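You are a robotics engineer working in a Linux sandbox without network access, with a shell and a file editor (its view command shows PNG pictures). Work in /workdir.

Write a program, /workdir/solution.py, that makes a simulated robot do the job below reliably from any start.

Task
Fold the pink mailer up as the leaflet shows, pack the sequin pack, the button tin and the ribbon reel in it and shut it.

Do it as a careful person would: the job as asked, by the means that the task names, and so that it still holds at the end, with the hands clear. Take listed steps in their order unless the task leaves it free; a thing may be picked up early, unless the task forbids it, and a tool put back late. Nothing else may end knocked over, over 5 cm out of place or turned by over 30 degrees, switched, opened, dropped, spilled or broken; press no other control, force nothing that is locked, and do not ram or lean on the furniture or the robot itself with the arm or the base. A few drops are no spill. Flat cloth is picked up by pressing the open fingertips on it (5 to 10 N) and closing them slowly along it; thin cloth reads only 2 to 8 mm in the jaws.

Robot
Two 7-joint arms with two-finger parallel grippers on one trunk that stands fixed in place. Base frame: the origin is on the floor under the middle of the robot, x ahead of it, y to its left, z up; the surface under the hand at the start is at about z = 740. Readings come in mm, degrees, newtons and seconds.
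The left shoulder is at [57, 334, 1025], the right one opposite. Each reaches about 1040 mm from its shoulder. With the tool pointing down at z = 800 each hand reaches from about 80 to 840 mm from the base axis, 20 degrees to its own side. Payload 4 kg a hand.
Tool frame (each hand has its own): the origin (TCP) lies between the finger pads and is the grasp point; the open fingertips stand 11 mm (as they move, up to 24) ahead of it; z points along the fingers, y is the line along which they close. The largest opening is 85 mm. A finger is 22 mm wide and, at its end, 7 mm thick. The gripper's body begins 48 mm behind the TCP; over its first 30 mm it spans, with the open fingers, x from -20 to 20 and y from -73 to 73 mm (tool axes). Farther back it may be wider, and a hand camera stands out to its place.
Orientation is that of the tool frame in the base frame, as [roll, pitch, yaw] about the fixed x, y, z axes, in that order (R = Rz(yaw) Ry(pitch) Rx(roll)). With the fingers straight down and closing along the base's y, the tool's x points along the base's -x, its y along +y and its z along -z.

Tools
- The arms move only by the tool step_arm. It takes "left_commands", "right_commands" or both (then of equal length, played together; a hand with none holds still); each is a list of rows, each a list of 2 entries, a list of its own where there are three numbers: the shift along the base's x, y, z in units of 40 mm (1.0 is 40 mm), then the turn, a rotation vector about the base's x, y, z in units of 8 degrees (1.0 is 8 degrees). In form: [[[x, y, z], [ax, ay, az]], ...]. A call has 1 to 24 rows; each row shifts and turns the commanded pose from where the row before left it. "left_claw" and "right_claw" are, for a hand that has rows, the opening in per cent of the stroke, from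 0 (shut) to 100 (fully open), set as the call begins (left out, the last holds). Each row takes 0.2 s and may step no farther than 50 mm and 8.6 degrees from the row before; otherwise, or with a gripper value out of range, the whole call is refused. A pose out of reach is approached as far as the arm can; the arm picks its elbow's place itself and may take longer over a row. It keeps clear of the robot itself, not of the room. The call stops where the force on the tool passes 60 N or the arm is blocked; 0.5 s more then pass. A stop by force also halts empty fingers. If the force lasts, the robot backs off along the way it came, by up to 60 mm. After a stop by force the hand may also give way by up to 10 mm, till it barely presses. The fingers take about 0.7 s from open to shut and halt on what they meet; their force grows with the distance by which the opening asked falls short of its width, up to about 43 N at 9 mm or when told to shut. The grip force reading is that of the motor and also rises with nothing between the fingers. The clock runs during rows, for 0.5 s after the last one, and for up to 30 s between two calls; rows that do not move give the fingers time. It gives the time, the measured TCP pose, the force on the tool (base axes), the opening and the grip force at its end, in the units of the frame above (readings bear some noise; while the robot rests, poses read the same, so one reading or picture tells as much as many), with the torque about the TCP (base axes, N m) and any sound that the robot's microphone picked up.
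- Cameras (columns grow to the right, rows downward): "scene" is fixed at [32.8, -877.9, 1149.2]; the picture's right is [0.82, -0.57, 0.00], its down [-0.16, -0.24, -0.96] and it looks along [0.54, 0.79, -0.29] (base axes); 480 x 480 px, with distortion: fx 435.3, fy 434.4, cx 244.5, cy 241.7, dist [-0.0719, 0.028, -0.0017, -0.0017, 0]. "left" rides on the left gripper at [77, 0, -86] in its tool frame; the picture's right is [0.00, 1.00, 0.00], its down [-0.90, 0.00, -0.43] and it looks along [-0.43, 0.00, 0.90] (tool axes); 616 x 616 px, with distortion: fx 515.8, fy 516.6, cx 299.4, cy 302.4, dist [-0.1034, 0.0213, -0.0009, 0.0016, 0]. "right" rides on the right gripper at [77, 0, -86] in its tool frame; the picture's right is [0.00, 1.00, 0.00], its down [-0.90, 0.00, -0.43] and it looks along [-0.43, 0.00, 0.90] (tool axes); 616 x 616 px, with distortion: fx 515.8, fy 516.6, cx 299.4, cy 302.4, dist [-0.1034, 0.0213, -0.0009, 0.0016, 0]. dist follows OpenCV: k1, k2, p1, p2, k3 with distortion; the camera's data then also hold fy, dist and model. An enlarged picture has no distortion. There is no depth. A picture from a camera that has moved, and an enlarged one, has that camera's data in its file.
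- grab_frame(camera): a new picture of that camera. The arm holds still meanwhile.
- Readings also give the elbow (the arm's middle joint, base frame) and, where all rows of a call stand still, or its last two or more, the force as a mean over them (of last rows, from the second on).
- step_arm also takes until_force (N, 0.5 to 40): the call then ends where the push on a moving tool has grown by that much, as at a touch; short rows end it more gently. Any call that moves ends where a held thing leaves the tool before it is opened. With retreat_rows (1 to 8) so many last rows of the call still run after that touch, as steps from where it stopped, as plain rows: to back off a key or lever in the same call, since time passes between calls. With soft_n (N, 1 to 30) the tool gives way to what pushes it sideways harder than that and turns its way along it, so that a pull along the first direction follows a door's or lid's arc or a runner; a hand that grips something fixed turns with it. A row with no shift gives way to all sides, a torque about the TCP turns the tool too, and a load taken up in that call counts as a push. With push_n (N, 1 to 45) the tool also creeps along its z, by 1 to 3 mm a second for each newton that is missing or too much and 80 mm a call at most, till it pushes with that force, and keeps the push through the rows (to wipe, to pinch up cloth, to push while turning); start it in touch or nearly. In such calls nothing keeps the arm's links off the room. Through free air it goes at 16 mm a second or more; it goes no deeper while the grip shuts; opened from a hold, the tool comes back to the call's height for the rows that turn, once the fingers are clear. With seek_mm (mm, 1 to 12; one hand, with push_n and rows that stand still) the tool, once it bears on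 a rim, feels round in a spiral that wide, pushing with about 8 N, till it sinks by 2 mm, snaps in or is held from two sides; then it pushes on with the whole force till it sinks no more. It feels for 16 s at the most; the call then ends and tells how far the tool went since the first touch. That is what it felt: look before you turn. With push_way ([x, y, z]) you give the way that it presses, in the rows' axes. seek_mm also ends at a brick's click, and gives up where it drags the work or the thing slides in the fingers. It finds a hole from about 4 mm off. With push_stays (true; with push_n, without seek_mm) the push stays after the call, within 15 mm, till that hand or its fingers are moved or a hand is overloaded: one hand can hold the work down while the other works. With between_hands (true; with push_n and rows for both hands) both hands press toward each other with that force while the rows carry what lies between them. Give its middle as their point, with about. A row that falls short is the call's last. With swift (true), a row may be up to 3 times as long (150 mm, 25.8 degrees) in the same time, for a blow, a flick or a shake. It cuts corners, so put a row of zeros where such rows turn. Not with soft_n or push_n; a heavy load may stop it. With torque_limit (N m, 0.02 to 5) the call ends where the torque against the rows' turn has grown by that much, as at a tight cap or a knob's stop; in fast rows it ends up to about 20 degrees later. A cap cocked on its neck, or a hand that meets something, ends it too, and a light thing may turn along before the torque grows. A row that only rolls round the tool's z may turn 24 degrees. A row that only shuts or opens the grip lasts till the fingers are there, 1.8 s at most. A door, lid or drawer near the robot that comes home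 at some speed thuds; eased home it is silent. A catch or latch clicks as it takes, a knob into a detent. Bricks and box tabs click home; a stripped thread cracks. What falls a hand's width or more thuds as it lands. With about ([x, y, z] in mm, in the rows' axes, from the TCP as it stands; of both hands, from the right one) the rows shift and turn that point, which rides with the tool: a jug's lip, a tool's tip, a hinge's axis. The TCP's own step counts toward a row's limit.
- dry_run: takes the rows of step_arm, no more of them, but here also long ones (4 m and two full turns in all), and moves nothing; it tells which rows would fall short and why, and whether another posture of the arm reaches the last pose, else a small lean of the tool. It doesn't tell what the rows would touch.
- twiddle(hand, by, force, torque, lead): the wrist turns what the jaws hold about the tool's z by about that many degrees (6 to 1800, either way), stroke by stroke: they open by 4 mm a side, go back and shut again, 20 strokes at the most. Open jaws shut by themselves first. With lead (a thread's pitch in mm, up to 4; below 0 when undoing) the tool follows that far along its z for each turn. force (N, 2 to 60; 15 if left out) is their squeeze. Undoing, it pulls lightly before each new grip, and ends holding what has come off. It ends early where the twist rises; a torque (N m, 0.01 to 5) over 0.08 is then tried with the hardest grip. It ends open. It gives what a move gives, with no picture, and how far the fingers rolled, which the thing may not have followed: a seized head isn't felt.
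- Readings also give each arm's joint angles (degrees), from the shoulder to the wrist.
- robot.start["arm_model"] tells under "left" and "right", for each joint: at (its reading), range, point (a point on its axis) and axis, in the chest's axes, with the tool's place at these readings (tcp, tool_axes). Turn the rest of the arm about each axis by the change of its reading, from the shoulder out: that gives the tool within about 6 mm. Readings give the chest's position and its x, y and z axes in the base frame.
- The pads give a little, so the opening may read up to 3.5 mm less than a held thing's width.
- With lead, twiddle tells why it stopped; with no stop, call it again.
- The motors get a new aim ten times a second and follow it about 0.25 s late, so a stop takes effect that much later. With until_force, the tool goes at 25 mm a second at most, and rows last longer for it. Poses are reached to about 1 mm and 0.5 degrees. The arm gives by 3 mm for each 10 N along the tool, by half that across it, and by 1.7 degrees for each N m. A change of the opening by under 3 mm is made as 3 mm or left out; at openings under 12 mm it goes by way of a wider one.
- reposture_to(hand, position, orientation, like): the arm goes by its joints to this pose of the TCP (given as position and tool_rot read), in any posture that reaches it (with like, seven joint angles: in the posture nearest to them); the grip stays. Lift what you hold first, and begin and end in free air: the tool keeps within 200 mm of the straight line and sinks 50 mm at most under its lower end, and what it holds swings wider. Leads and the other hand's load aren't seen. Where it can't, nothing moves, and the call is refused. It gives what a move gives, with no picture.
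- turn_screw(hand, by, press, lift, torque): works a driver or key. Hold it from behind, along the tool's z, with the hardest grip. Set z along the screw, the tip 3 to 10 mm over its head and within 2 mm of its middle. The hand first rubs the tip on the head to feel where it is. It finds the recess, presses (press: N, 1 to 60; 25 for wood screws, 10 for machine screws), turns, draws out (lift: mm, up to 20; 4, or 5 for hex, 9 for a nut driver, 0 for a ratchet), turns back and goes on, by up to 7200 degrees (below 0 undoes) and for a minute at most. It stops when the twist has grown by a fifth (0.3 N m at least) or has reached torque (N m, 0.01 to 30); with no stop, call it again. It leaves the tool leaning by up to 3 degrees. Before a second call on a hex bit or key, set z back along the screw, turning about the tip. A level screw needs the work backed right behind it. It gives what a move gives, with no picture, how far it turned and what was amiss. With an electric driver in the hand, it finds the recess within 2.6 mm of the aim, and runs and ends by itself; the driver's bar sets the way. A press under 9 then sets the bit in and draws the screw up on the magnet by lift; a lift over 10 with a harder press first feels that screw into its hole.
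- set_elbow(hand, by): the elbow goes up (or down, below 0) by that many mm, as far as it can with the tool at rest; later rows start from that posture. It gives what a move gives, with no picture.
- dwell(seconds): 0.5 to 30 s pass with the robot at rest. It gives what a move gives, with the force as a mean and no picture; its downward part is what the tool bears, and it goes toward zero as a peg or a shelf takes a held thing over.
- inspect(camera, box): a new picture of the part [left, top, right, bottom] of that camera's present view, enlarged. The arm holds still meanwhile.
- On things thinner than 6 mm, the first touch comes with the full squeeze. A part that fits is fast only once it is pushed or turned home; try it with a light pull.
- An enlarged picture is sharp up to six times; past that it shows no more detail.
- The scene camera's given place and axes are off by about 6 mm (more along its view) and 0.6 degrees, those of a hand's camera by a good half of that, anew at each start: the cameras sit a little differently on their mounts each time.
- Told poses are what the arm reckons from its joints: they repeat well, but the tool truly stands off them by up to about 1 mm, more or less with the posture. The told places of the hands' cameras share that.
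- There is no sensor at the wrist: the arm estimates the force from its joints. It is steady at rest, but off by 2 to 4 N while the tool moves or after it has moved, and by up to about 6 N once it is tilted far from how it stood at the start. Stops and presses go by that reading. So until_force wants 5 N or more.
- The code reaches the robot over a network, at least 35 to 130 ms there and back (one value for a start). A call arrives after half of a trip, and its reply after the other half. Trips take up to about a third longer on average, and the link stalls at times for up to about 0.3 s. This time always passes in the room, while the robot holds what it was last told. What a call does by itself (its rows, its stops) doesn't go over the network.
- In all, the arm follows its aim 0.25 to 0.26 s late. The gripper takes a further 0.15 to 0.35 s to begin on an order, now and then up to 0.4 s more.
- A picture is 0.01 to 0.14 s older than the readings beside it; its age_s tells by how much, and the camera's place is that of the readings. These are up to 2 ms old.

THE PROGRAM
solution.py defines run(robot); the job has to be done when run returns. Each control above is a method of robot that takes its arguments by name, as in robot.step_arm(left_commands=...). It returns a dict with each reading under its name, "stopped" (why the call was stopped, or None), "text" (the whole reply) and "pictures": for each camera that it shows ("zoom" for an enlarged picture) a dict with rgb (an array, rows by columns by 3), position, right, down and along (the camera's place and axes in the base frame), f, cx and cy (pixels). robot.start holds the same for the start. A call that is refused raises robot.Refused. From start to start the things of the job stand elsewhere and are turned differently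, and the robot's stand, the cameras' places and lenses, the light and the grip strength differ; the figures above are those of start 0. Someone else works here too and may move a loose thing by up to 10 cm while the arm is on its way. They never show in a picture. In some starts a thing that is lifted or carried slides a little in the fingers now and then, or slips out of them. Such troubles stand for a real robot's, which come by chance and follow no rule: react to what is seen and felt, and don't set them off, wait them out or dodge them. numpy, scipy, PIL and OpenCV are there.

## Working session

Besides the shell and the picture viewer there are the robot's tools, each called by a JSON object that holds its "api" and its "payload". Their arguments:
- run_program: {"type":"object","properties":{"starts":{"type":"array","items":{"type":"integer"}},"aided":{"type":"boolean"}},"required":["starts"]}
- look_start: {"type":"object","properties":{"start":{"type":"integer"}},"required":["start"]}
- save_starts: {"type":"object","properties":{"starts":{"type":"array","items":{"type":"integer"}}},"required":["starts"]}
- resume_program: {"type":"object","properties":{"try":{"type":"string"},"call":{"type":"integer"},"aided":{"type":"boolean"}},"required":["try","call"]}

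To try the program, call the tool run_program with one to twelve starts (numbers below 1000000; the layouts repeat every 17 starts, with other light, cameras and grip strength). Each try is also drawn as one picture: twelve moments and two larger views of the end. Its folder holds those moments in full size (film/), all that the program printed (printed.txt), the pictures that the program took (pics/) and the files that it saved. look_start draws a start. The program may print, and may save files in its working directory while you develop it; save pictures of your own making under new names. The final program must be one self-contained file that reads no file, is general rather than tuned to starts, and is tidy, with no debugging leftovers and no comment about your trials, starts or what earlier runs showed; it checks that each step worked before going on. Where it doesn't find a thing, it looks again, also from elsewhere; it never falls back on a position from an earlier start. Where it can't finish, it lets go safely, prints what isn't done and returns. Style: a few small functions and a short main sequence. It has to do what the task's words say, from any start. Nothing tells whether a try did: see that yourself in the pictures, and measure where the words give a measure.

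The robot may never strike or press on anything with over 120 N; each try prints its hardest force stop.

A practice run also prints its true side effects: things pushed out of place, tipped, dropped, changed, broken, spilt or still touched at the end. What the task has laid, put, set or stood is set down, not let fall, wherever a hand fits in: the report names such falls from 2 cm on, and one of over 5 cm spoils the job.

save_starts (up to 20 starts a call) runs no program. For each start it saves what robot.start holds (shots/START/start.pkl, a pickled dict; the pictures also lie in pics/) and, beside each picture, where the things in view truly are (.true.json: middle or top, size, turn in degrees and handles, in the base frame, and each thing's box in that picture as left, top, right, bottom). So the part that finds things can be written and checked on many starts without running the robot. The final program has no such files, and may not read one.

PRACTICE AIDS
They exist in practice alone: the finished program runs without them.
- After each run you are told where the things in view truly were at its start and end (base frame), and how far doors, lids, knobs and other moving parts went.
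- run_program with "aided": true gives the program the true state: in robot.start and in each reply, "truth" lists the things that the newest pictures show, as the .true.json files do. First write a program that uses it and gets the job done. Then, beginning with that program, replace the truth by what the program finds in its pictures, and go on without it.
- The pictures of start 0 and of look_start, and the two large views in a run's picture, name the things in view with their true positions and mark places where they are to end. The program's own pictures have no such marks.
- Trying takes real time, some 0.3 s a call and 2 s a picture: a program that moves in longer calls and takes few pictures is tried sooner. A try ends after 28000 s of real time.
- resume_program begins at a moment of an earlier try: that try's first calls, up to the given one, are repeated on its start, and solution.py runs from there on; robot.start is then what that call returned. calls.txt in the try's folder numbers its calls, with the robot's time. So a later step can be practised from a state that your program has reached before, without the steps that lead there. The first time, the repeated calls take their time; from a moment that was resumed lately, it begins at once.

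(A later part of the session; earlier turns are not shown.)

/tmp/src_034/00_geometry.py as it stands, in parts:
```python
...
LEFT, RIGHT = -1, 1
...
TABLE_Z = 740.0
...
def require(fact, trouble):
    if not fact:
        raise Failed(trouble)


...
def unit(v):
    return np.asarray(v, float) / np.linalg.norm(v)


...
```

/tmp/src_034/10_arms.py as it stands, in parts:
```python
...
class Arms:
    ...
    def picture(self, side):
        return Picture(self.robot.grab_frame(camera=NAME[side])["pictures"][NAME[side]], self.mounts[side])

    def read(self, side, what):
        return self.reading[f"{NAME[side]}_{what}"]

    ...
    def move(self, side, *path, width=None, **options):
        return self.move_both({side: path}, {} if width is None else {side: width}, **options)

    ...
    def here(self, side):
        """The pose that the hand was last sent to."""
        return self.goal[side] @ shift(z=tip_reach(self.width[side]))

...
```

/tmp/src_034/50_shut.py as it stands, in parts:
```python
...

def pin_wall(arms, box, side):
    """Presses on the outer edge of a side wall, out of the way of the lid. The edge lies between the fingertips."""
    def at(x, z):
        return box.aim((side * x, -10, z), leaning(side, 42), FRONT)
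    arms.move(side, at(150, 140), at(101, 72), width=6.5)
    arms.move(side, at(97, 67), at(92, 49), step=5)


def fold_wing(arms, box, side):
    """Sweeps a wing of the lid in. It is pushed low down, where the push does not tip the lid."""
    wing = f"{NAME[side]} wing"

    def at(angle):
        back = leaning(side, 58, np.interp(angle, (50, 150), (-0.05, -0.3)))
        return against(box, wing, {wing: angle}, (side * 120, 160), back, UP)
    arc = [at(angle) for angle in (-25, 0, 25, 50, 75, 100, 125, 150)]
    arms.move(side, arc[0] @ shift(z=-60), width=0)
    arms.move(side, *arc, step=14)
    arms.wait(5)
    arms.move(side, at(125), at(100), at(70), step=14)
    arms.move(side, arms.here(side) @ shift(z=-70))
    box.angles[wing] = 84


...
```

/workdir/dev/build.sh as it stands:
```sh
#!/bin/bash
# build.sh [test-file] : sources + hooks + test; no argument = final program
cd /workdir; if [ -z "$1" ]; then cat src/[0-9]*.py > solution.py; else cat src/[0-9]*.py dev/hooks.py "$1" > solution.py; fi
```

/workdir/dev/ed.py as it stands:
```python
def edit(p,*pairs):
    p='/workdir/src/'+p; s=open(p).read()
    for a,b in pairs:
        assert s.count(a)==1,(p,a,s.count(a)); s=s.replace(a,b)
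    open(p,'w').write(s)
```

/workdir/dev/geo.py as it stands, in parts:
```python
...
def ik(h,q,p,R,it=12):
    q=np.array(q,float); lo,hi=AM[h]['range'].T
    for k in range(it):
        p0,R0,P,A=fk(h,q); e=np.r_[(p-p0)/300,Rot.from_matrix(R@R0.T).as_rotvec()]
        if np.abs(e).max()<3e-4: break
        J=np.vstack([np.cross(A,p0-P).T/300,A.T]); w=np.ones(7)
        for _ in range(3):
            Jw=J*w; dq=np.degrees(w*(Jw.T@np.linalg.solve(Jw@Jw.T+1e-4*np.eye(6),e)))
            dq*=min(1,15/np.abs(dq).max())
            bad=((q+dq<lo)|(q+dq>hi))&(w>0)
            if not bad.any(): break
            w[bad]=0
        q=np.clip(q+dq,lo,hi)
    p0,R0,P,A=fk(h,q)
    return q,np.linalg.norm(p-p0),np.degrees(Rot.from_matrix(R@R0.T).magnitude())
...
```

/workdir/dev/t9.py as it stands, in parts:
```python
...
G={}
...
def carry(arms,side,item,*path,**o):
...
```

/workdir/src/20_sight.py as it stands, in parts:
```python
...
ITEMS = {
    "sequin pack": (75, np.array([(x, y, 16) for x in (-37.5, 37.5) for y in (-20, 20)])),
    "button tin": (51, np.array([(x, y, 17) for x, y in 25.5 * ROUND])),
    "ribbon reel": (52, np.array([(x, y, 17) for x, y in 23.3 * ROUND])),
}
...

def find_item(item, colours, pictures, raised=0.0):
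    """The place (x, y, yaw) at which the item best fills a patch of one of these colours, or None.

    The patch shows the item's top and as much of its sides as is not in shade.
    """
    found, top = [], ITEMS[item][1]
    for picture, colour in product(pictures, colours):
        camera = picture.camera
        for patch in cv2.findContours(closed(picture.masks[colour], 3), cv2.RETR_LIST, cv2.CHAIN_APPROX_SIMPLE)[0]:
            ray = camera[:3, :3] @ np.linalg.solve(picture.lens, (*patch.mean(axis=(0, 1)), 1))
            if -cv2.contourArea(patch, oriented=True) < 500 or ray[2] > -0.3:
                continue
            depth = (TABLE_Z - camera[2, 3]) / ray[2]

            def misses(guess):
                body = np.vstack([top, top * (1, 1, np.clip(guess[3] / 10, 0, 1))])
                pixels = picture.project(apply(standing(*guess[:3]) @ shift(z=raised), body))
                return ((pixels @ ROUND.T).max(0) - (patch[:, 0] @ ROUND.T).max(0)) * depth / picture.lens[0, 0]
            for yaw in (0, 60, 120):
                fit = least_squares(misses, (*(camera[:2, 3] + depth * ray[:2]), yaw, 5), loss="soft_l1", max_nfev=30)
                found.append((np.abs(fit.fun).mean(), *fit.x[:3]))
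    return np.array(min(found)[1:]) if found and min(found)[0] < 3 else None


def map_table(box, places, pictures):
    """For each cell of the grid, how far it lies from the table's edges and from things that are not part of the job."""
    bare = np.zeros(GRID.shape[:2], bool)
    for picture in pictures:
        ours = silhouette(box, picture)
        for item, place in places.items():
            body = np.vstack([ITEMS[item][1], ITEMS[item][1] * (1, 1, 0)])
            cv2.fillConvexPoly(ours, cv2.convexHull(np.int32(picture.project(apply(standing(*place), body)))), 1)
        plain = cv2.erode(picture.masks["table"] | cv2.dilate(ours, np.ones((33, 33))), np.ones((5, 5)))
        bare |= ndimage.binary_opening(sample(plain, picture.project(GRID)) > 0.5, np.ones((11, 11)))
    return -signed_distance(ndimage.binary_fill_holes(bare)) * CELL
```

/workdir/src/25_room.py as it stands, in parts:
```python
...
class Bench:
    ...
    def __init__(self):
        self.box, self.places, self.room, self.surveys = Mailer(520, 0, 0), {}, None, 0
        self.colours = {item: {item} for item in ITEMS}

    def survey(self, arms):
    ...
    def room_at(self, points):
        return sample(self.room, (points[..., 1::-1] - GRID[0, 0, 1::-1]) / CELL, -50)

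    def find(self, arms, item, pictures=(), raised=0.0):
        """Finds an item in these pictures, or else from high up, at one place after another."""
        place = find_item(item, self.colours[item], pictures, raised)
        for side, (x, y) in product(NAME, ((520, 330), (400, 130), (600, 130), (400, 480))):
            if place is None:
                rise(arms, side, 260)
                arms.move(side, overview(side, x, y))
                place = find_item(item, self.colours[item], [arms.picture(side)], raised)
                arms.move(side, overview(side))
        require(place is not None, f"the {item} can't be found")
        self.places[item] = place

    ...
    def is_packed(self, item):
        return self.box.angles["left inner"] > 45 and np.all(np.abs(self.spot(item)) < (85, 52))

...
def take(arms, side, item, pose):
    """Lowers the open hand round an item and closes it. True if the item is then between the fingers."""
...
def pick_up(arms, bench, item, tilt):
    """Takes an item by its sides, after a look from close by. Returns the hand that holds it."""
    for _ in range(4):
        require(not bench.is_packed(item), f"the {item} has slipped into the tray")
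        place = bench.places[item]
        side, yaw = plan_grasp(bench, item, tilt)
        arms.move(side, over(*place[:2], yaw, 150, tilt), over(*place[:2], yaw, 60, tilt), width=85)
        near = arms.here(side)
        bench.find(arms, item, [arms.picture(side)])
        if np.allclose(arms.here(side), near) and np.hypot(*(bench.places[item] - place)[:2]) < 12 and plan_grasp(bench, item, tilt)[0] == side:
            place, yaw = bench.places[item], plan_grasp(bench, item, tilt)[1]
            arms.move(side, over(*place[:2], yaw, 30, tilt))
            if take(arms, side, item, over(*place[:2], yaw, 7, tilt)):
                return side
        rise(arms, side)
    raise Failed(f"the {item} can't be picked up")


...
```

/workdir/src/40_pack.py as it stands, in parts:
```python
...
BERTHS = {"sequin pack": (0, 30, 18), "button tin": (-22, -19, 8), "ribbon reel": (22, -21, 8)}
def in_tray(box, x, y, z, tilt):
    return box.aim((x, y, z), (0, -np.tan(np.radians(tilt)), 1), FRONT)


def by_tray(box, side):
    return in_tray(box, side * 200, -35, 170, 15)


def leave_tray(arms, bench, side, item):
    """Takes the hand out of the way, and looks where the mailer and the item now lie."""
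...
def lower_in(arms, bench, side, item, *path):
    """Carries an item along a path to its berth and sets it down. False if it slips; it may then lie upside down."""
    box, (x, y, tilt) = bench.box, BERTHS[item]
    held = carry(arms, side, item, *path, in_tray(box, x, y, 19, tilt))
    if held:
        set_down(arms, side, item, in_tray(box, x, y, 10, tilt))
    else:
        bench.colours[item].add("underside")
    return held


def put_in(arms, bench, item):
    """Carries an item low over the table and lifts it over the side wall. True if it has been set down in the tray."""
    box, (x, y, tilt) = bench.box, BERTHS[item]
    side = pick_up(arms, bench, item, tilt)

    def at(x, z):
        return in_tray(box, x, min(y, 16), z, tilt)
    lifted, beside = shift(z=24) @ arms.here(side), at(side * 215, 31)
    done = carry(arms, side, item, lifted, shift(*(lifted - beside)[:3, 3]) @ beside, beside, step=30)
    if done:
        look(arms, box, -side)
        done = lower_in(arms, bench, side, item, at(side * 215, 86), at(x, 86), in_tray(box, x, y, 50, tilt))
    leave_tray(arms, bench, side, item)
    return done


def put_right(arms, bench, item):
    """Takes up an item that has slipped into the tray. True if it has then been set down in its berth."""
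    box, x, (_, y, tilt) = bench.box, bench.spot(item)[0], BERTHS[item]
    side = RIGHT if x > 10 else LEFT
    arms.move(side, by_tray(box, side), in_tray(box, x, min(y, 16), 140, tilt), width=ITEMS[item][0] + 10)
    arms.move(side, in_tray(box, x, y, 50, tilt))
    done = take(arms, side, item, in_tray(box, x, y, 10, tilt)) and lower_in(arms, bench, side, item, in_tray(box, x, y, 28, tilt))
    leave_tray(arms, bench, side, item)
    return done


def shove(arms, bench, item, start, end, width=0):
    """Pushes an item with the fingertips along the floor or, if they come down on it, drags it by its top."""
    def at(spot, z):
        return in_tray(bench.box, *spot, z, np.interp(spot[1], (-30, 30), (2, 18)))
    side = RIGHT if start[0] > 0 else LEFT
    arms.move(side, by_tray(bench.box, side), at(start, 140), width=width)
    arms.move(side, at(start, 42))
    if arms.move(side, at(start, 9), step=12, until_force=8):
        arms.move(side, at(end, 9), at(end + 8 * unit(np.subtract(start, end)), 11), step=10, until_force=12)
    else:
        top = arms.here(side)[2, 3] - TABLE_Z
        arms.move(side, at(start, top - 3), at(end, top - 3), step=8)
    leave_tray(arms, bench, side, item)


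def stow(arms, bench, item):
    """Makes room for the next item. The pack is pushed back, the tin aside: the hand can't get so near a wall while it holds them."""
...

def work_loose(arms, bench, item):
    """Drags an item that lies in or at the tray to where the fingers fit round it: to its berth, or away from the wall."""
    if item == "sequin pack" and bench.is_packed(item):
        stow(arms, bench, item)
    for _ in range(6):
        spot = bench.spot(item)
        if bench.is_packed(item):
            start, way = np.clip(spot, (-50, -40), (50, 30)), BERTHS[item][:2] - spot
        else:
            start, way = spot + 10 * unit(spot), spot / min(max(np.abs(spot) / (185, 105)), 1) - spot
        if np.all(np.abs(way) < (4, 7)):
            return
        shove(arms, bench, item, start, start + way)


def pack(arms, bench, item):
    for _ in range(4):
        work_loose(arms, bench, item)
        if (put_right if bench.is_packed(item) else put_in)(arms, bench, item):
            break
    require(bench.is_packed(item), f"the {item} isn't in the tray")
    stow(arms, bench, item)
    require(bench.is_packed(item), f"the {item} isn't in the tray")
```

```bash
cd /workdir; grep "DROP\|NOW\|FAILED\|STAGE\|SEATED\|GAVE" runs/039_start40/log.txt | cut -c1-120 | head -30; grep -n " shove" runs/039_start40/log.txt | head -16 | cut -c1-260
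```

```text
STAGE pack sequin pack after call 0
DROP sequin pack 135
  NOW put_in -140,15/-138,16,8 y91 t0
  NOW shove -184,20/-184,21,8 y92 t0
  NOW put_in 2,28/-0,29,11 y91 t0
SEATED
DROP sequin pack 80
  NOW put_in -10,12/-12,14,11 y-89 t180
  NOW shove -14,32/-12,34,11 y-88 t180
  NOW shove -14,32/-11,33,11 y-89 t180
  NOW shove -9,32/-11,33,11 y-89 t180
  NOW shove -14,33/-12,34,11 y-89 t180
  NOW shove -9,32/-11,33,11 y-89 t180
  NOW shove -8,32/-10,33,11 y-89 t180
  NOW shove -12,32/-9,33,11 y-89 t180
  NOW put_right 2,31/-0,33,11 y-89 t180
SEATED
DROP sequin pack 60
  NOW put_in -61,18/-58,16,35 y-89 t135
  NOW shove -53,33/-52,33,11 y-89 t180
  NOW shove -48,32/-51,33,11 y-89 t180
  NOW shove -40,32/-42,33,11 y-89 t180
  NOW shove -40,32/-42,33,11 y-89 t180
  NOW shove -40,31/-42,33,11 y-89 t180
  NOW shove -44,32/-42,32,11 y-89 t180
  NOW shove -38,31/-40,33,11 y-89 t180
  NOW put_right -38,31/-40,33,11 y-89 t180
  NOW shove -43,33/-41,34,11 y-89 t180
  NOW shove -43,33/-40,34,11 y-88 t180
  NOW shove -38,32/-40,34,11 y-88 t180
23:21 shove t464 l(-149,17,139) F-1,-0,0 w0.0 
24:22 shove t465 l(-150,16,41) F1,-1,1 
25:23 shove t467 l(-150,16,18) F1,0,1  stopped in row 3 (left hand): the force on the tool changed by as much as was asked; the commanded pose now lies on the row's line, as far along as the tool got
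26:24 shove t469 l(-195,22,18) F-0,-0,6 
37:  NOW shove -184,20/-184,21,8 y92 t0
100:97 shove t564 l(-8,-34,138) F0,0,-2 w30.4 
101:98 shove t565 l(-8,-35,40) F-0,-1,-0 
102:99 shove t567 l(-9,-34,8) F-1,1,0 
103:100 shove t569 l(-8,-4,10) F-0,-1,-1 
114:  NOW shove -14,32/-12,34,11 y-88 t180
115:112 shove t585 l(-12,31,138) F-1,-2,-0 w0.0 
116:113 shove t586 l(-13,31,39) F1,-1,1 
117:114 shove t588 l(-12,30,22) F-0,2,0  stopped in row 3 (left hand): the force on the tool changed by as much as was asked; the commanded pose now lies on the row's line, as far along as the tool got
118:115 shove t589 l(-1,29,22) F-3,-2,7 M474,116,741,-89,0
129:  NOW shove -14,32/-11,33,11 y-89 t180
130:127 shove t605 l(-14,31,138) F-1,-1,-1 w0.0 
```

```bash
cd /workdir; cat > /tmp/e.py <<'E'
exec(open('/workdir/dev/ed.py').read())
s=open('/workdir/src/50_shut.py').read()
a=s.index('def pin_wall'); b=s.index('def fold_wing'); pw=s[a:b]
open('/workdir/src/50_shut.py','w').write(s[:a]+s[b:])
edit('40_pack.py',('def shove(',pw+'def shove('),
('''        top = arms.here(side)[2, 3] - TABLE_Z
''','''        top = arms.here(side)[2, 3] - TABLE_Z
        pin_wall(arms, bench.box, -side)
'''),
('''    """Pushes an item with the fingertips along the floor or, if they come down on it, drags it by its top."""''',
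 '''    """Pushes an item with the fingertips along the floor. If they come down on it, they drag it while the other hand holds the tray."""'''),
("np.abs(way) < (4, 7)","np.abs(way) < (6, 8)"))
E
python3 /tmp/e.py; dev/build.sh dev/t9.py
cat > dev/resume.txt <<'E'
G.update(skip='pack sequin pack',state='/workdir/runs/033_start40/state_pack_sequin_pack.pkl',stop='fold_lid_left',drop={'sequin pack':[60,70],'button tin':[120,80,60,20],'ribbon reel':[120,100,80,60,20]})
E
```

```text
(no output)
```

{"api": "resume_program", "payload": {"try": "033_start40", "call": 231, "aided": true}}

```text
start 40: the program ran to its end; ended at 1048 s after 404 calls; force stops 2, the hardest at 76 N; side effects: sequin pack was let fall 3 cm into its place; picture: runs/040_start40/film.png
truly, at the start (base frame, mm): pink mailer middle [458.0, 122.0, 741.0], turned -114.0 degrees; sequin pack middle [465.0, 469.0, 748.0], turned 137.0 degrees; pink mailer inside top [461.0, 120.0, 743.0], turned -114.0 degrees; button tin middle [476.0, -306.0, 748.0], turned -144.0 degrees; ribbon reel middle [294.0, -208.0, 748.0], turned 9.0 degrees; leaflet middle [682.0, -322.0, 873.0], turned -91.0 degrees; pink mailer right lid wing middle [579.0, -51.0, 741.0], turned to 0.0 degrees (shut 90.0, open 0.0); pink mailer right back ear middle [491.0, -25.0, 741.0], turned to 0.0 degrees (shut 90.0, open 0.0); pink mailer right inner wall middle [378.0, -60.0, 741.0], turned to 0.0 degrees (shut 90.0, open 0.0); pink mailer left outer wall middle [510.0, 241.0, 741.0], turned to -0.0 degrees (shut 90.0, open 0.0); pink mailer right wall top middle [392.0, -29.0, 741.0], turned to 0.0 degrees (shut 90.0, open 0.0); pink mailer left wall top middle [524.0, 273.0, 741.0], turned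 to 0.0 degrees (shut 90.0, open 0.0); pink mailer left front ear middle [425.0, 269.0, 741.0], turned to -0.0 degrees (shut 90.0, open 0.0); pink mailer left inner wall middle [538.0, 305.0, 741.0], turned to 0.0 degrees (shut 90.0, open 0.0); pink mailer right outer wall middle [406.0, 3.0, 741.0], turned to -0.0 degrees (shut 90.0, open 0.0); pink mailer left back ear middle [588.0, 197.0, 741.0], turned to 0.0 degrees (shut 90.0, open 0.0)
truly, at the end (base frame, mm): pink mailer middle [517.0, 66.0, 741.0], turned -112.0 degrees; sequin pack middle [547.0, 136.0, 780.0], turned -90.0 degrees; button tin middle [476.0, -306.0, 748.0], turned -144.0 degrees; ribbon reel middle [294.0, -208.0, 748.0], turned 9.0 degrees; pink mailer left lid wing middle [611.0, 147.0, 863.0], turned to 5.0 degrees (shut 90.0, open 0.0); pink mailer left wall top middle [552.0, 155.0, 805.0], turned to 88.4 degrees (shut 90.0, open 0.0); pink mailer right lid wing middle [531.0, -58.0, 863.0], turned to 0.2 degrees (shut 90.0, open 0.0); pink mailer tuck flap middle [572.0, 44.0, 947.0], turned to 0.1 degrees (shut 90.0, open 0.0); pink mailer left front ear middle [522.0, 167.0, 772.0], turned to 89.5 degrees (shut 90.0, open 0.0); pink mailer left outer wall middle [554.0, 158.0, 773.0], turned to 89.6 degrees (shut 90.0, open 0.0); pink mailer left inner wall middle [551.0, 151.0, 774.0], turned to 90.9 degrees (shut 90.0, open 0.0); pink mailer left back ear middle [583.0, 142.0, 772.0], turned to 89.5 degrees (shut 90.0, open 0.0); pink mailer lid middle [572.0, 44.0, 862.0], turned to 0.1 degrees (shut 90.0, open 0.0); pink mailer front wall middle [462.0, 88.0, 773.0], turned to 89.7 degrees (shut 90.0, open 0.0); leaflet middle [751.0, -372.0, 873.0], turned -91.0 degrees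; pink mailer right wall top middle [481.0, -22.0, 804.0], turned to 93.3 degrees (shut 90.0, open 0.0)
truly, parts that move: pink mailer right lid wing turns from 90 (shut) to 0 (open) degrees: 0 at the start, 0 to 0.3 on the way, 0.2 at the end; pink mailer right back ear turns from 90 (shut) to 0 (open) degrees: 0 at the start, 0 to 90.2 on the way, 89.5 at the end; pink mailer right inner wall turns from 90 (shut) to 0 (open) degrees: 0 at the start, 0 to 88.4 on the way, 86.1 at the end; pink mailer left outer wall turns from 90 (shut) to 0 (open) degrees: -0 at the start, -0 to 90 on the way, 89.6 at the end; pink mailer right wall top turns from 90 (shut) to 0 (open) degrees: 0 at the start, 0 to 94.3 on the way, 93.3 at the end; pink mailer left wall top turns from 90 (shut) to 0 (open) degrees: 0 at the start, 0 to 89.6 on the way, 88.4 at the end; pink mailer left front ear turns from 90 (shut) to 0 (open) degrees: -0 at the start, -0 to 89.6 on the way, 89.5 at the end; pink mailer left inner wall turns from 90 (shut) to 0 (open) degrees: 0 at the start, 0 to 90.9 on the way, 90.9 at the end
Stopped, because a hand has run into something. Not done: pack the sequin pack, pack the button tin, pack the ribbon reel, fold the tuck flap and the left wing, shut the lid.
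```

```bash
cd /workdir; grep "DROP\|NOW\|FAILED\|STAGE\|SEATED\|GAVE" $(ls -d runs/* | tail -1)/log.txt | cut -c1-120 | head -70
```

```text
STAGE pack sequin pack after call 0
DROP sequin pack 60
  NOW put_in -113,18/-78,15,40 y-18 t90
  NOW shove -113,17/-78,15,40 y23 t90
  NOW shove -115,13/-79,12,40 y161 t90
  NOW shove -115,12/-79,12,40 y55 t90
  NOW shove -116,8/-80,10,40 y16 t90
  NOW shove -114,5/-79,8,40 y-93 t90
  NOW shove -112,3/-78,8,40 y12 t90
FAILED pack sequin pack Failed("the sequin pack can't be found")
  NOW shove -110,2/-76,7,40 y10 t90
  NOW shove -110,1/-76,8,40 y72 t90
  NOW shove -109,0/-75,7,40 y77 t90
  NOW shove -110,-1/-75,7,40 y71 t90
  NOW shove -108,-2/-75,6,40 y-1 t90
  NOW shove -110,-6/-77,3,40 y-90 t90
FAILED pack sequin pack Failed('a hand has run into something')
FAILED pack sequin pack Failed("the sequin pack can't be found")
FAILED pack sequin pack Failed('a hand has run into something')
FAILED pack sequin pack Failed('a hand has run into something')
```

```bash
cd /workdir; grep -B3 "run into" runs/040_start40/log.txt | cut -c1-230 | head -16; grep -B3 "run into" runs/039_start40/log.txt | cut -c1-200 | head -8
```

```text
303 rise t916 r(421,335,139) F1,-0,0 
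304 rise t917 r(421,334,139) F1,-0,0 w84.8 
305 pick_up t919 r(447,421,154) F4,-7,4 w83.2  right hand out of reach, approached as far as the arm can: row 5 (row 5: joint 4 at its end (1 is at the shoulder); short by 6.0 mm and 1.0 degrees) stopped in row 5 (right hand): the
FAILED pack sequin pack Failed('a hand has run into something')
--
392 rise t1029 r(366,149,426) F-1,0,-2 
393 rise t1030 r(366,149,426) F-1,0,-2 w84.8 
394 pick_up t1032 r(176,252,140) F0,-1,4 w84.8  stopped in row 10 (right hand): the force on the tool passed its limit at 60 N (the readings are from after the stop); the commanded pose is now the measured on
FAILED pack sequin pack Failed('a hand has run into something')
--
400 rest t1042 r(200,64,235) F-0,1,-2 w84.8 
401 rest t1043 r(200,64,235) F-0,1,-2 
402 pick_up t1046 r(171,259,138) F-1,-1,3 w85.7  stopped in row 11 (right hand): the force on the tool passed its limit at 76 N (the readings are from after the stop); the commanded pose is now the measured on
FAILED pack sequin pack Failed('a hand has run into something')
657 rise t1351 l(-228,-8,216) F-24,-0,-28 r(-230,3,137) F21,2,25 
658 rise t1352 r(-230,3,137) F21,2,25 w84.4 
659 pick_up t1353 l(-229,-6,215) F-1,0,1 w85.1 r(-232,2,135) F-3,2,-1  left hand out of reach, approached as far as the arm can: row 3 (row 3: the arm would meet the other arm; short by 5.0 mm and 7.0
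FAILED pack sequin pack Failed('a hand has run into something')
```

```bash
cd /workdir; cat > /tmp/e.py <<'E'
exec(open('/workdir/dev/ed.py').read())
edit('20_sight.py',
('''def find_item(item, colours, pictures, raised=0.0):
    """The place (x, y, yaw) at which the item best fills a patch of one of these colours, or None.
''','''def find_item(item, colour, pictures, raised=0.0):
    """The place (x, y, yaw) at which the item best fills a patch of this colour, or None.
'''),
("    for picture, colour in product(pictures, colours):\n","    for picture in pictures:\n"))
edit('25_room.py',
('''        self.colours = {item: {item} for item in ITEMS}
''','''        self.tumbled = None
'''),
('''    def find(self, arms, item, pictures=(), raised=0.0):
''','''    def make_out(self, item, pictures, raised):
        """Where these pictures show an item, or None. A round one that has tumbled may show its plain underside."""
        place = find_item(item, item, pictures, raised)
        if place is None and item == self.tumbled != "sequin pack":
            place = find_item(item, "underside", pictures, raised)
            return place if place is not None and self.room_at(place[None]) > 20 else None
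        return place

    def find(self, arms, item, pictures=(), raised=0.0):
'''),
("place = find_item(item, self.colours[item], pictures, raised)","place = self.make_out(item, pictures, raised)"),
("place = find_item(item, self.colours[item], [arms.picture(side)], raised)","place = self.make_out(item, [arms.picture(side)], raised)"),
("< (85, 52))","< (74, 46))"))
edit('40_pack.py',
('''        bench.colours[item].add("underside")
''','''        bench.tumbled = item
'''),
("False if it slips; it may then lie upside down.","False if it slips."),
('''    for _ in range(6):
        spot = bench.spot(item)
''','''    for _ in range(4):
        spot = bench.spot(item)
'''),
('''        else:
            start, way = spot + 10''','''        else:
            require(np.any(np.abs(spot) > (117, 78)), f"the {item} stands on edge at the tray's wall")
            start, way = spot + 10'''),
('''    for _ in range(4):
        work_loose''','''    for _ in range(3):
        work_loose'''))
E
python3 /tmp/e.py; sed -i 's/for _ in range(4):/for _ in range(3):/' dev/drop.py; cat dev/t8.py dev/drop.py > dev/t9.py; dev/build.sh dev/t9.py
cat > dev/resume.txt <<'E'
G.update(skip='pack sequin pack',state='/workdir/runs/033_start40/state_pack_sequin_pack.pkl',stop='fold_lid_left',drop={'sequin pack':[45],'button tin':[120,20,80,60],'ribbon reel':[120,20,100,80,60]})
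E
```

```text
(no output)
```

{"api": "resume_program", "payload": {"try": "033_start40", "call": 231, "aided": true}}

```text
start 40: the program ran to its end; ended at 801 s after 273 calls; force stops 0; side effects: sequin pack was dropped, not set down; button tin was dropped, not set down; sequin pack was let fall 6 cm into its place; button tin was let fall 6 cm into its place; picture: runs/041_start40/film.png
truly, at the start (base frame, mm): pink mailer middle [458.0, 122.0, 741.0], turned -114.0 degrees; sequin pack middle [465.0, 469.0, 748.0], turned 137.0 degrees; pink mailer inside top [461.0, 120.0, 743.0], turned -114.0 degrees; button tin middle [476.0, -306.0, 748.0], turned -144.0 degrees; ribbon reel middle [294.0, -208.0, 748.0], turned 9.0 degrees; leaflet middle [682.0, -322.0, 873.0], turned -91.0 degrees; pink mailer right lid wing middle [579.0, -51.0, 741.0], turned to 0.0 degrees (shut 90.0, open 0.0); pink mailer right back ear middle [491.0, -25.0, 741.0], turned to 0.0 degrees (shut 90.0, open 0.0); pink mailer right inner wall middle [378.0, -60.0, 741.0], turned to 0.0 degrees (shut 90.0, open 0.0); pink mailer left outer wall middle [510.0, 241.0, 741.0], turned to -0.0 degrees (shut 90.0, open 0.0); pink mailer right wall top middle [392.0, -29.0, 741.0], turned to 0.0 degrees (shut 90.0, open 0.0); pink mailer left wall top middle [524.0, 273.0, 741.0], turned to 0.0 degrees (shut 90.0, open 0.0); pink mailer left front ear middle [425.0, 269.0, 741.0], turned to -0.0 degrees (shut 90.0, open 0.0); pink mailer left inner wall middle [538.0, 305.0, 741.0], turned to 0.0 degrees (shut 90.0, open 0.0); pink mailer right outer wall middle [406.0, 3.0, 741.0], turned to -0.0 degrees (shut 90.0, open 0.0); pink mailer left back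 ear middle [588.0, 197.0, 741.0], turned to 0.0 degrees (shut 90.0, open 0.0)
truly, at the end (base frame, mm): pink mailer middle [480.0, 121.0, 741.0], turned -90.0 degrees; sequin pack middle [513.0, 119.0, 751.0], turned 90.0 degrees; pink mailer inside top [484.0, 121.0, 743.0], turned -90.0 degrees; button tin middle [460.0, 28.0, 814.0], turned -139.0 degrees; ribbon reel middle [294.0, -208.0, 748.0], turned 9.0 degrees; pink mailer left lid wing middle [538.0, 231.0, 863.0], turned to 4.8 degrees (shut 90.0, open 0.0); pink mailer right lid wing middle [540.0, 10.0, 863.0], turned to 0.3 degrees (shut 90.0, open 0.0); pink mailer left wall top middle [480.0, 216.0, 804.0], turned to 93.3 degrees (shut 90.0, open 0.0); pink mailer right wall top middle [480.0, 26.0, 804.0], turned to 92.9 degrees (shut 90.0, open 0.0); pink mailer tuck flap middle [540.0, 121.0, 947.0], turned to 0.1 degrees (shut 90.0, open 0.0); pink mailer left outer wall middle [480.0, 219.0, 773.0], turned to 89.6 degrees (shut 90.0, open 0.0); pink mailer right outer wall middle [480.0, 22.0, 773.0], turned to 89.6 degrees (shut 90.0, open 0.0); pink mailer left front ear middle [447.0, 216.0, 772.0], turned to 89.5 degrees (shut 90.0, open 0.0); pink mailer left inner wall middle [480.0, 212.0, 773.0], turned to 86.0 degrees (shut 90.0, open 0.0); pink mailer right inner wall middle [480.0, 29.0, 773.0], turned to 86.4 degrees (shut 90.0, open 0.0); pink mailer left back ear middle [513.0, 216.0, 772.0], turned to 89.5 degrees (shut 90.0, open 0.0)
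truly, parts that move: pink mailer right lid wing turns from 90 (shut) to 0 (open) degrees: 0 at the start, 0 to 0.3 on the way, 0.3 at the end; pink mailer right back ear turns from 90 (shut) to 0 (open) degrees: 0 at the start, 0 to 90.1 on the way, 89.5 at the end; pink mailer right inner wall turns from 90 (shut) to 0 (open) degrees: 0 at the start, 0 to 88 on the way, 86.4 at the end; pink mailer left outer wall turns from 90 (shut) to 0 (open) degrees: -0 at the start, -0 to 90.5 on the way, 89.6 at the end; pink mailer right wall top turns from 90 (shut) to 0 (open) degrees: 0 at the start, 0 to 94 on the way, 92.9 at the end; pink mailer left wall top turns from 90 (shut) to 0 (open) degrees: 0 at the start, 0 to 94 on the way, 93.3 at the end; pink mailer left front ear turns from 90 (shut) to 0 (open) degrees: -0 at the start, -0 to 90.1 on the way, 89.5 at the end; pink mailer left inner wall turns from 90 (shut) to 0 (open) degrees: 0 at the start, 0 to 89.8 on the way, 86 at the end
Stopped, because the button tin stands on edge at the tray's wall. Not done: pack the button tin, pack the ribbon reel, fold the tuck flap and the left wing, shut the lid.
```

```bash
cd /workdir; grep "DROP\|NOW\|FAILED\|STAGE\|SEATED\|GAVE" $(ls -d runs/* | tail -1)/log.txt | cut -c1-120 | head -70
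```

```text
STAGE pack sequin pack after call 0
DROP sequin pack 45
  NOW put_in -40,15/-39,16,11 y91 t0
  NOW shove -41,35/-38,35,11 y92 t0
  NOW shove 1,28/-1,29,11 y89 t0
  NOW put_right -1,28/1,29,11 y89 t0
SEATED
  NOW shove 3,32/2,33,11 y89 t0
STAGE pack button tin after call 86
DROP button tin 120
  NOW put_in 260,-17/262,-17,8 y-143 t0
  NOW put_in -21,-19/-22,-18,11 y-144 t0
SEATED
DROP button tin 20
  NOW put_in 25,-21/25,-20,11 y-144 t0
  NOW shove -21,-18/-23,-18,11 y-143 t0
  NOW put_right -20,-18/-21,-18,11 y-143 t0
SEATED
DROP button tin 80
  NOW put_in 104,-12/92,-20,74 y-139 t3
FAILED pack button tin Failed("the button tin stands on edge at the tray's wall")
FAILED pack button tin Failed("the button tin stands on edge at the tray's wall")
FAILED pack button tin Failed("the button tin stands on edge at the tray's wall")
FAILED pack button tin Failed("the button tin stands on edge at the tray's wall")
FAILED pack button tin Failed("the button tin stands on edge at the tray's wall")
```

```bash
cd /workdir; cat > /tmp/e.py <<'E'
exec(open('/workdir/dev/ed.py').read())
s=open('/workdir/src/40_pack.py').read()
a=s.index('def work_loose'); b=s.index('def pack(')
new='''def brush_in(arms, bench, item):
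    """Sweeps over the top of a side wall, so that an item that rests or stands on end there tips into the tray."""
    x, y = bench.spot(item)
    side, y = RIGHT if x > 0 else LEFT, np.clip(y, -30, 16)
    arms.move(side, by_tray(bench.box, side), in_tray(bench.box, side * 155, y, 70, 12), width=0)
    arms.move(side, in_tray(bench.box, side * 65, y, 70, 12), step=10, until_force=8)
    leave_tray(arms, bench, side, item)


def work_loose(arms, bench, item):
    """Drags an item that lies in or at the tray to where the fingers fit round it: to its berth, or away from the wall."""
    if not bench.is_packed(item) and np.all(np.abs(bench.spot(item)) < (117, 60)):
        brush_in(arms, bench, item)
    if bench.is_packed(item) and item == "sequin pack":
        stow(arms, bench, item)
    for _ in range(4):
        spot = bench.spot(item)
        if bench.is_packed(item):
            start, way = np.clip(spot, (-50, -40), (50, 30)), BERTHS[item][:2] - spot
        else:
            require(np.any(np.abs(spot) > (117, 78)), f"the {item} is caught at the tray's wall")
            start, way = spot + 10 * unit(spot), spot / min(max(np.abs(spot) / (185, 105)), 1) - spot
        if np.all(np.abs(way) < (6, 8)):
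            return
        shove(arms, bench, item, start, start + way)


'''
open('/workdir/src/40_pack.py','w').write(s[:a]+new+s[b:])
edit('40_pack.py',('''    arms.move(side, in_tray(box, x, y, 50, tilt))
    done = take(arms, side, item, in_tray(box, x, y, 10, tilt)) and lower_in(arms, bench, side, item, in_tray(box, x, y, 28, tilt))
''','''    above = in_tray(box, x, y, 50, tilt)
    arms.move(side, above)
    done = take(arms, side, item, in_tray(box, x, y, 10, tilt)) and carry(arms, side, item, above) and lower_in(arms, bench, side, item)
'''),
('''    held = carry(arms, side, item, *path, in_tray(box, x, y, 19, tilt))''','''    held = carry(arms, side, item, *path, in_tray(box, x, y, 50, tilt), in_tray(box, x, y, 19, tilt))'''),
("at(x, 86), in_tray(box, x, y, 50, tilt))","at(x, 86))"))
E
python3 /tmp/e.py; dev/build.sh dev/t9.py
cat > dev/resume.txt <<'E'
G.update(skip='pack sequin pack',state='/workdir/runs/033_start40/state_pack_sequin_pack.pkl',stop='fold_lid_left',drop={'sequin pack':[60],'button tin':[80,60],'ribbon reel':[120,20,100,80,60]})
E
```

```text
(no output)
```

{"api": "resume_program", "payload": {"try": "033_start40", "call": 231, "aided": true}}

```text
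start 40: the program ran to its end; ended at 576 s after 105 calls; force stops 0; side effects: sequin pack was let fall 5 cm into its place; picture: runs/042_start40/film.png
truly, at the start (base frame, mm): pink mailer middle [458.0, 122.0, 741.0], turned -114.0 degrees; sequin pack middle [465.0, 469.0, 748.0], turned 137.0 degrees; pink mailer inside top [461.0, 120.0, 743.0], turned -114.0 degrees; button tin middle [476.0, -306.0, 748.0], turned -144.0 degrees; ribbon reel middle [294.0, -208.0, 748.0], turned 9.0 degrees; leaflet middle [682.0, -322.0, 873.0], turned -91.0 degrees; pink mailer right lid wing middle [579.0, -51.0, 741.0], turned to 0.0 degrees (shut 90.0, open 0.0); pink mailer right back ear middle [491.0, -25.0, 741.0], turned to 0.0 degrees (shut 90.0, open 0.0); pink mailer right inner wall middle [378.0, -60.0, 741.0], turned to 0.0 degrees (shut 90.0, open 0.0); pink mailer left outer wall middle [510.0, 241.0, 741.0], turned to -0.0 degrees (shut 90.0, open 0.0); pink mailer right wall top middle [392.0, -29.0, 741.0], turned to 0.0 degrees (shut 90.0, open 0.0); pink mailer left wall top middle [524.0, 273.0, 741.0], turned to 0.0 degrees (shut 90.0, open 0.0); pink mailer left front ear middle [425.0, 269.0, 741.0], turned to -0.0 degrees (shut 90.0, open 0.0); pink mailer left inner wall middle [538.0, 305.0, 741.0], turned to 0.0 degrees (shut 90.0, open 0.0); pink mailer right outer wall middle [406.0, 3.0, 741.0], turned to -0.0 degrees (shut 90.0, open 0.0); pink mailer left back ear middle [588.0, 197.0, 741.0], turned to 0.0 degrees (shut 90.0, open 0.0)
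truly, at the end (base frame, mm): pink mailer middle [476.0, 119.0, 741.0], turned -89.0 degrees; sequin pack middle [490.0, 171.0, 780.0], turned 85.0 degrees; pink mailer inside top [480.0, 119.0, 743.0], turned -89.0 degrees; button tin middle [476.0, -306.0, 748.0], turned -144.0 degrees; ribbon reel middle [294.0, -208.0, 748.0], turned 9.0 degrees; pink mailer left lid wing middle [531.0, 231.0, 863.0], turned to 4.7 degrees (shut 90.0, open 0.0); pink mailer right lid wing middle [538.0, 10.0, 863.0], turned to 0.3 degrees (shut 90.0, open 0.0); pink mailer right wall top middle [478.0, 24.0, 804.0], turned to 91.3 degrees (shut 90.0, open 0.0); pink mailer left wall top middle [474.0, 214.0, 805.0], turned to 89.3 degrees (shut 90.0, open 0.0); pink mailer tuck flap middle [536.0, 120.0, 947.0], turned to 0.1 degrees (shut 90.0, open 0.0); pink mailer right outer wall middle [478.0, 21.0, 773.0], turned to 89.6 degrees (shut 90.0, open 0.0); pink mailer left outer wall middle [473.0, 218.0, 773.0], turned to 89.6 degrees (shut 90.0, open 0.0); pink mailer right front ear middle [445.0, 23.0, 772.0], turned to 89.5 degrees (shut 90.0, open 0.0); pink mailer right inner wall middle [477.0, 28.0, 773.0], turned to 88.0 degrees (shut 90.0, open 0.0); pink mailer left inner wall middle [474.0, 210.0, 774.0], turned to 90.1 degrees (shut 90.0, open 0.0); pink mailer left front ear middle [440.0, 214.0, 772.0], turned to 89.5 degrees (shut 90.0, open 0.0)
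truly, parts that move: pink mailer right lid wing turns from 90 (shut) to 0 (open) degrees: 0 at the start, 0 to 0.3 on the way, 0.3 at the end; pink mailer right back ear turns from 90 (shut) to 0 (open) degrees: 0 at the start, 0 to 89.5 on the way, 89.5 at the end; pink mailer right inner wall turns from 90 (shut) to 0 (open) degrees: 0 at the start, 0 to 88 on the way, 88 at the end; pink mailer left outer wall turns from 90 (shut) to 0 (open) degrees: -0 at the start, -0 to 89.6 on the way, 89.6 at the end; pink mailer right wall top turns from 90 (shut) to 0 (open) degrees: 0 at the start, 0 to 91.3 on the way, 91.3 at the end; pink mailer left wall top turns from 90 (shut) to 0 (open) degrees: 0 at the start, 0 to 89.6 on the way, 89.3 at the end; pink mailer left front ear turns from 90 (shut) to 0 (open) degrees: -0 at the start, -0 to 89.5 on the way, 89.5 at the end; pink mailer left inner wall turns from 90 (shut) to 0 (open) degrees: 0 at the start, 0 to 90.1 on the way, 90.1 at the end
Stopped, because the sequin pack is caught at the tray's wall. Not done: pack the sequin pack, pack the button tin, pack the ribbon reel, fold the tuck flap and the left wing, shut the lid.
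```

```bash
cd /workdir; grep "DROP\|NOW\|FAILED\|STAGE\|SEATED\|GAVE" $(ls -d runs/* | tail -1)/log.txt | cut -c1-120 | head -70
```

```text
STAGE pack sequin pack after call 0
DROP sequin pack 60
  NOW put_in -85,20/-52,16,40 y90 t90
  NOW brush_in -86,20/-52,16,40 y81 t90
FAILED pack sequin pack Failed("the sequin pack is caught at the tray's wall")
  NOW brush_in -86,19/-52,16,40 y29 t90
FAILED pack sequin pack Failed("the sequin pack is caught at the tray's wall")
  NOW brush_in -86,20/-52,16,40 y-19 t90
FAILED pack sequin pack Failed("the sequin pack is caught at the tray's wall")
  NOW brush_in -86,19/-52,16,40 y74 t90
FAILED pack sequin pack Failed("the sequin pack is caught at the tray's wall")
  NOW brush_in -85,19/-52,16,40 y85 t90
FAILED pack sequin pack Failed("the sequin pack is caught at the tray's wall")
```

```bash
cd /workdir; sed -i 's/side \* 65, y, 70, 12/side * 25, y, 70, 12/' src/40_pack.py; dev/build.sh dev/t9.py
```

```text
(no output)
```

{"api": "resume_program", "payload": {"try": "033_start40", "call": 231, "aided": true}}

```text
start 40: the program ran to its end; ended at 1191 s after 564 calls; force stops 0; side effects: ribbon reel was dropped, not set down; ribbon reel was let fall 6 cm into its place; picture: runs/043_start40/film.png
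truly, at the start (base frame, mm): pink mailer middle [458.0, 122.0, 741.0], turned -114.0 degrees; sequin pack middle [465.0, 469.0, 748.0], turned 137.0 degrees; pink mailer inside top [461.0, 120.0, 743.0], turned -114.0 degrees; button tin middle [476.0, -306.0, 748.0], turned -144.0 degrees; ribbon reel middle [294.0, -208.0, 748.0], turned 9.0 degrees; leaflet middle [682.0, -322.0, 873.0], turned -91.0 degrees; pink mailer right lid wing middle [579.0, -51.0, 741.0], turned to 0.0 degrees (shut 90.0, open 0.0); pink mailer right back ear middle [491.0, -25.0, 741.0], turned to 0.0 degrees (shut 90.0, open 0.0); pink mailer right inner wall middle [378.0, -60.0, 741.0], turned to 0.0 degrees (shut 90.0, open 0.0); pink mailer left outer wall middle [510.0, 241.0, 741.0], turned to -0.0 degrees (shut 90.0, open 0.0); pink mailer right wall top middle [392.0, -29.0, 741.0], turned to 0.0 degrees (shut 90.0, open 0.0); pink mailer left wall top middle [524.0, 273.0, 741.0], turned to 0.0 degrees (shut 90.0, open 0.0); pink mailer left front ear middle [425.0, 269.0, 741.0], turned to -0.0 degrees (shut 90.0, open 0.0); pink mailer left inner wall middle [538.0, 305.0, 741.0], turned to 0.0 degrees (shut 90.0, open 0.0); pink mailer right outer wall middle [406.0, 3.0, 741.0], turned to -0.0 degrees (shut 90.0, open 0.0); pink mailer left back ear middle [588.0, 197.0, 741.0], turned to 0.0 degrees (shut 90.0, open 0.0)
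truly, at the end (base frame, mm): pink mailer middle [482.0, 123.0, 741.0], turned -90.0 degrees; sequin pack middle [517.0, 124.0, 751.0], turned -90.0 degrees; pink mailer inside top [486.0, 123.0, 743.0], turned -90.0 degrees; button tin middle [461.0, 178.0, 751.0], turned 152.0 degrees; ribbon reel middle [457.0, -17.0, 766.0], turned -179.0 degrees; pink mailer tuck flap middle [542.0, 123.0, 947.0], turned to 0.1 degrees (shut 90.0, open 0.0); pink mailer left lid wing middle [541.0, 233.0, 863.0], turned to 4.8 degrees (shut 90.0, open 0.0); pink mailer lid middle [542.0, 123.0, 862.0], turned to 0.4 degrees (shut 90.0, open 0.0); leaflet middle [682.0, -322.0, 873.0], turned -91.0 degrees; pink mailer left wall top middle [483.0, 218.0, 804.0], turned to 93.1 degrees (shut 90.0, open 0.0); pink mailer left outer wall middle [483.0, 221.0, 773.0], turned to 89.6 degrees (shut 90.0, open 0.0); pink mailer left inner wall middle [483.0, 214.0, 773.0], turned to 86.2 degrees (shut 90.0, open 0.0)
truly, parts that move: pink mailer right lid wing turns from 90 (shut) to 0 (open) degrees: 0 at the start, 0 to 0.3 on the way, 0.2 at the end; pink mailer right back ear turns from 90 (shut) to 0 (open) degrees: 0 at the start, 0 to 90 on the way, 89.5 at the end; pink mailer right inner wall turns from 90 (shut) to 0 (open) degrees: 0 at the start, 0 to 88.4 on the way, 88.4 at the end; pink mailer left outer wall turns from 90 (shut) to 0 (open) degrees: -0 at the start, -0 to 90.5 on the way, 89.6 at the end; pink mailer right wall top turns from 90 (shut) to 0 (open) degrees: 0 at the start, 0 to 91.3 on the way, 90.9 at the end; pink mailer left wall top turns from 90 (shut) to 0 (open) degrees: 0 at the start, 0 to 94 on the way, 93.1 at the end; pink mailer left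 front ear turns from 90 (shut) to 0 (open) degrees: -0 at the start, -0 to 90.1 on the way, 89.5 at the end; pink mailer left inner wall turns from 90 (shut) to 0 (open) degrees: 0 at the start, 0 to 89.8 on the way, 86.2 at the end
Stopped, because the ribbon reel can't be found. Not done: pack the ribbon reel, fold the tuck flap and the left wing, shut the lid.
```

```bash
cd /workdir; grep "DROP\|NOW\|FAILED\|STAGE\|SEATED\|GAVE" $(ls -d runs/* | tail -1)/log.txt | cut -c1-120 | head -70
```

```text
STAGE pack sequin pack after call 0
DROP sequin pack 60
  NOW put_in -86,18/-52,15,40 y-85 t90
  NOW brush_in -7,13/-5,15,11 y-89 t180
  NOW shove -2,35/-4,37,11 y-88 t180
  NOW put_right -3,34/-0,35,11 y-89 t180
SEATED
  NOW shove 1,34/-0,35,11 y-89 t180
STAGE pack button tin after call 83
DROP button tin 80
  NOW put_in 45,-18/48,-18,11 y145 t180
  NOW shove -17,-20/-20,-19,11 y146 t180
  NOW put_right -19,-20/-22,-19,11 y146 t180
SEATED
DROP button tin 60
  NOW put_in 46,-19/49,-19,11 y149 t180
  NOW shove -16,-19/-18,-19,11 y150 t180
  NOW shove -22,-21/-23,-20,11 y146 t180
  NOW put_right -19,-20/-21,-19,11 y146 t180
SEATED
  NOW shove -52,-21/-55,-21,11 y152 t180
STAGE pack ribbon reel after call 250
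DROP ribbon reel 120
  NOW put_in 425,-35/139,-25,26 y-179 t90
FAILED pack ribbon reel Failed("the ribbon reel can't be found")
FAILED pack ribbon reel Failed("the ribbon reel can't be found")
FAILED pack ribbon reel Failed("the ribbon reel can't be found")
FAILED pack ribbon reel Failed("the ribbon reel can't be found")
FAILED pack ribbon reel Failed("the ribbon reel can't be found")
```

```bash
cd /workdir; cat > dev/resume.txt <<'E'
G.update(skip='pack ribbon reel',state='/workdir/runs/033_start40/state_pack_ribbon_reel.pkl',drop={'ribbon reel':[20,100,60,80,140]})
E
```

```text
(no output)
```

{"api": "resume_program", "payload": {"try": "033_start40", "call": 305, "aided": true}}

```text
start 40: the program ran to its end; ended at 1474 s after 600 calls; force stops 0; side effects: ribbon reel was dropped, not set down; ribbon reel was let fall 7 cm into its place; picture: runs/044_start40/film.png
truly, at the start (base frame, mm): pink mailer middle [458.0, 122.0, 741.0], turned -114.0 degrees; sequin pack middle [465.0, 469.0, 748.0], turned 137.0 degrees; pink mailer inside top [461.0, 120.0, 743.0], turned -114.0 degrees; button tin middle [476.0, -306.0, 748.0], turned -144.0 degrees; ribbon reel middle [294.0, -208.0, 748.0], turned 9.0 degrees; leaflet middle [682.0, -322.0, 873.0], turned -91.0 degrees; pink mailer right lid wing middle [579.0, -51.0, 741.0], turned to 0.0 degrees (shut 90.0, open 0.0); pink mailer right back ear middle [491.0, -25.0, 741.0], turned to 0.0 degrees (shut 90.0, open 0.0); pink mailer right inner wall middle [378.0, -60.0, 741.0], turned to 0.0 degrees (shut 90.0, open 0.0); pink mailer left outer wall middle [510.0, 241.0, 741.0], turned to -0.0 degrees (shut 90.0, open 0.0); pink mailer right wall top middle [392.0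, -29.0, 741.0], turned to 0.0 degrees (shut 90.0, open 0.0); pink mailer left wall top middle [524.0, 273.0, 741.0], turned to 0.0 degrees (shut 90.0, open 0.0); pink mailer left front ear middle [425.0, 269.0, 741.0], turned to -0.0 degrees (shut 90.0, open 0.0); pink mailer left inner wall middle [538.0, 305.0, 741.0], turned to 0.0 degrees (shut 90.0, open 0.0); pink mailer right outer wall middle [406.0, 3.0, 741.0], turned to -0.0 degrees (shut 90.0, open 0.0); pink mailer left back ear middle [588.0, 197.0, 741.0], turned to 0.0 degrees (shut 90.0, open 0.0)
truly, at the end (base frame, mm): pink mailer right wall top middle [516.0, 33.0, 804.0], turned to 90.6 degrees (shut 90.0, open 0.0); pink mailer left wall top middle [475.0, 219.0, 804.0], turned to 94.0 degrees (shut 90.0, open 0.0); pink mailer right outer wall middle [517.0, 30.0, 773.0], turned to 89.6 degrees (shut 90.0, open 0.0); pink mailer right lid wing middle [515.0, 41.0, 779.0], turned to 89.0 degrees (shut 90.0, open 0.0); pink mailer left outer wall middle [474.0, 222.0, 773.0], turned to 89.6 degrees (shut 90.0, open 0.0); pink mailer right inner wall middle [516.0, 37.0, 773.0], turned to 88.8 degrees (shut 90.0, open 0.0); pink mailer left lid wing middle [477.0, 212.0, 779.0], turned to 88.1 degrees (shut 90.0, open 0.0); pink mailer left inner wall middle [475.0, 215.0, 773.0], turned to 86.2 degrees (shut 90.0, open 0.0); pink mailer left front ear middle [442.0, 211.0, 772.0], turned to 89.5 degrees (shut 90.0, open 0.0); pink mailer lid middle [496.0, 126.0, 802.0], turned to 91.4 degrees (shut 90.0, open 0.0); pink mailer front wall middle [438.0, 113.0, 773.0], turned to 89.4 degrees (shut 90.0, open 0.0); pink mailer tuck flap middle [441.0, 113.0, 772.0], turned to 88.2 degrees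 (shut 90.0, open 0.0); pink mailer back wall middle [553.0, 138.0, 773.0], turned to 90.9 degrees (shut 90.0, open 0.0); leaflet middle [682.0, -322.0, 873.0], turned -91.0 degrees
truly, parts that move: pink mailer right lid wing turns from 90 (shut) to 0 (open) degrees: 0 at the start, 0 to 152.9 on the way, 89 at the end; pink mailer right back ear turns from 90 (shut) to 0 (open) degrees: 0 at the start, 0 to 89.5 on the way, 89.5 at the end; pink mailer right inner wall turns from 90 (shut) to 0 (open) degrees: 0 at the start, 0 to 89.2 on the way, 88.8 at the end; pink mailer left outer wall turns from 90 (shut) to 0 (open) degrees: -0 at the start, -0 to 90.5 on the way, 89.6 at the end; pink mailer right wall top turns from 90 (shut) to 0 (open) degrees: 0 at the start, 0 to 91.8 on the way, 90.6 at the end; pink mailer left wall top turns from 90 (shut) to 0 (open) degrees: 0 at the start, 0 to 94.4 on the way, 94 at the end; pink mailer left front ear turns from 90 (shut) to 0 (open) degrees: -0 at the start, -0 to 90.2 on the way, 89.5 at the end; pink mailer left inner wall turns from 90 (shut) to 0 (open) degrees: 0 at the start, 0 to 89.8 on the way, 86.2 at the end
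The mailer is folded, packed and shut.
```

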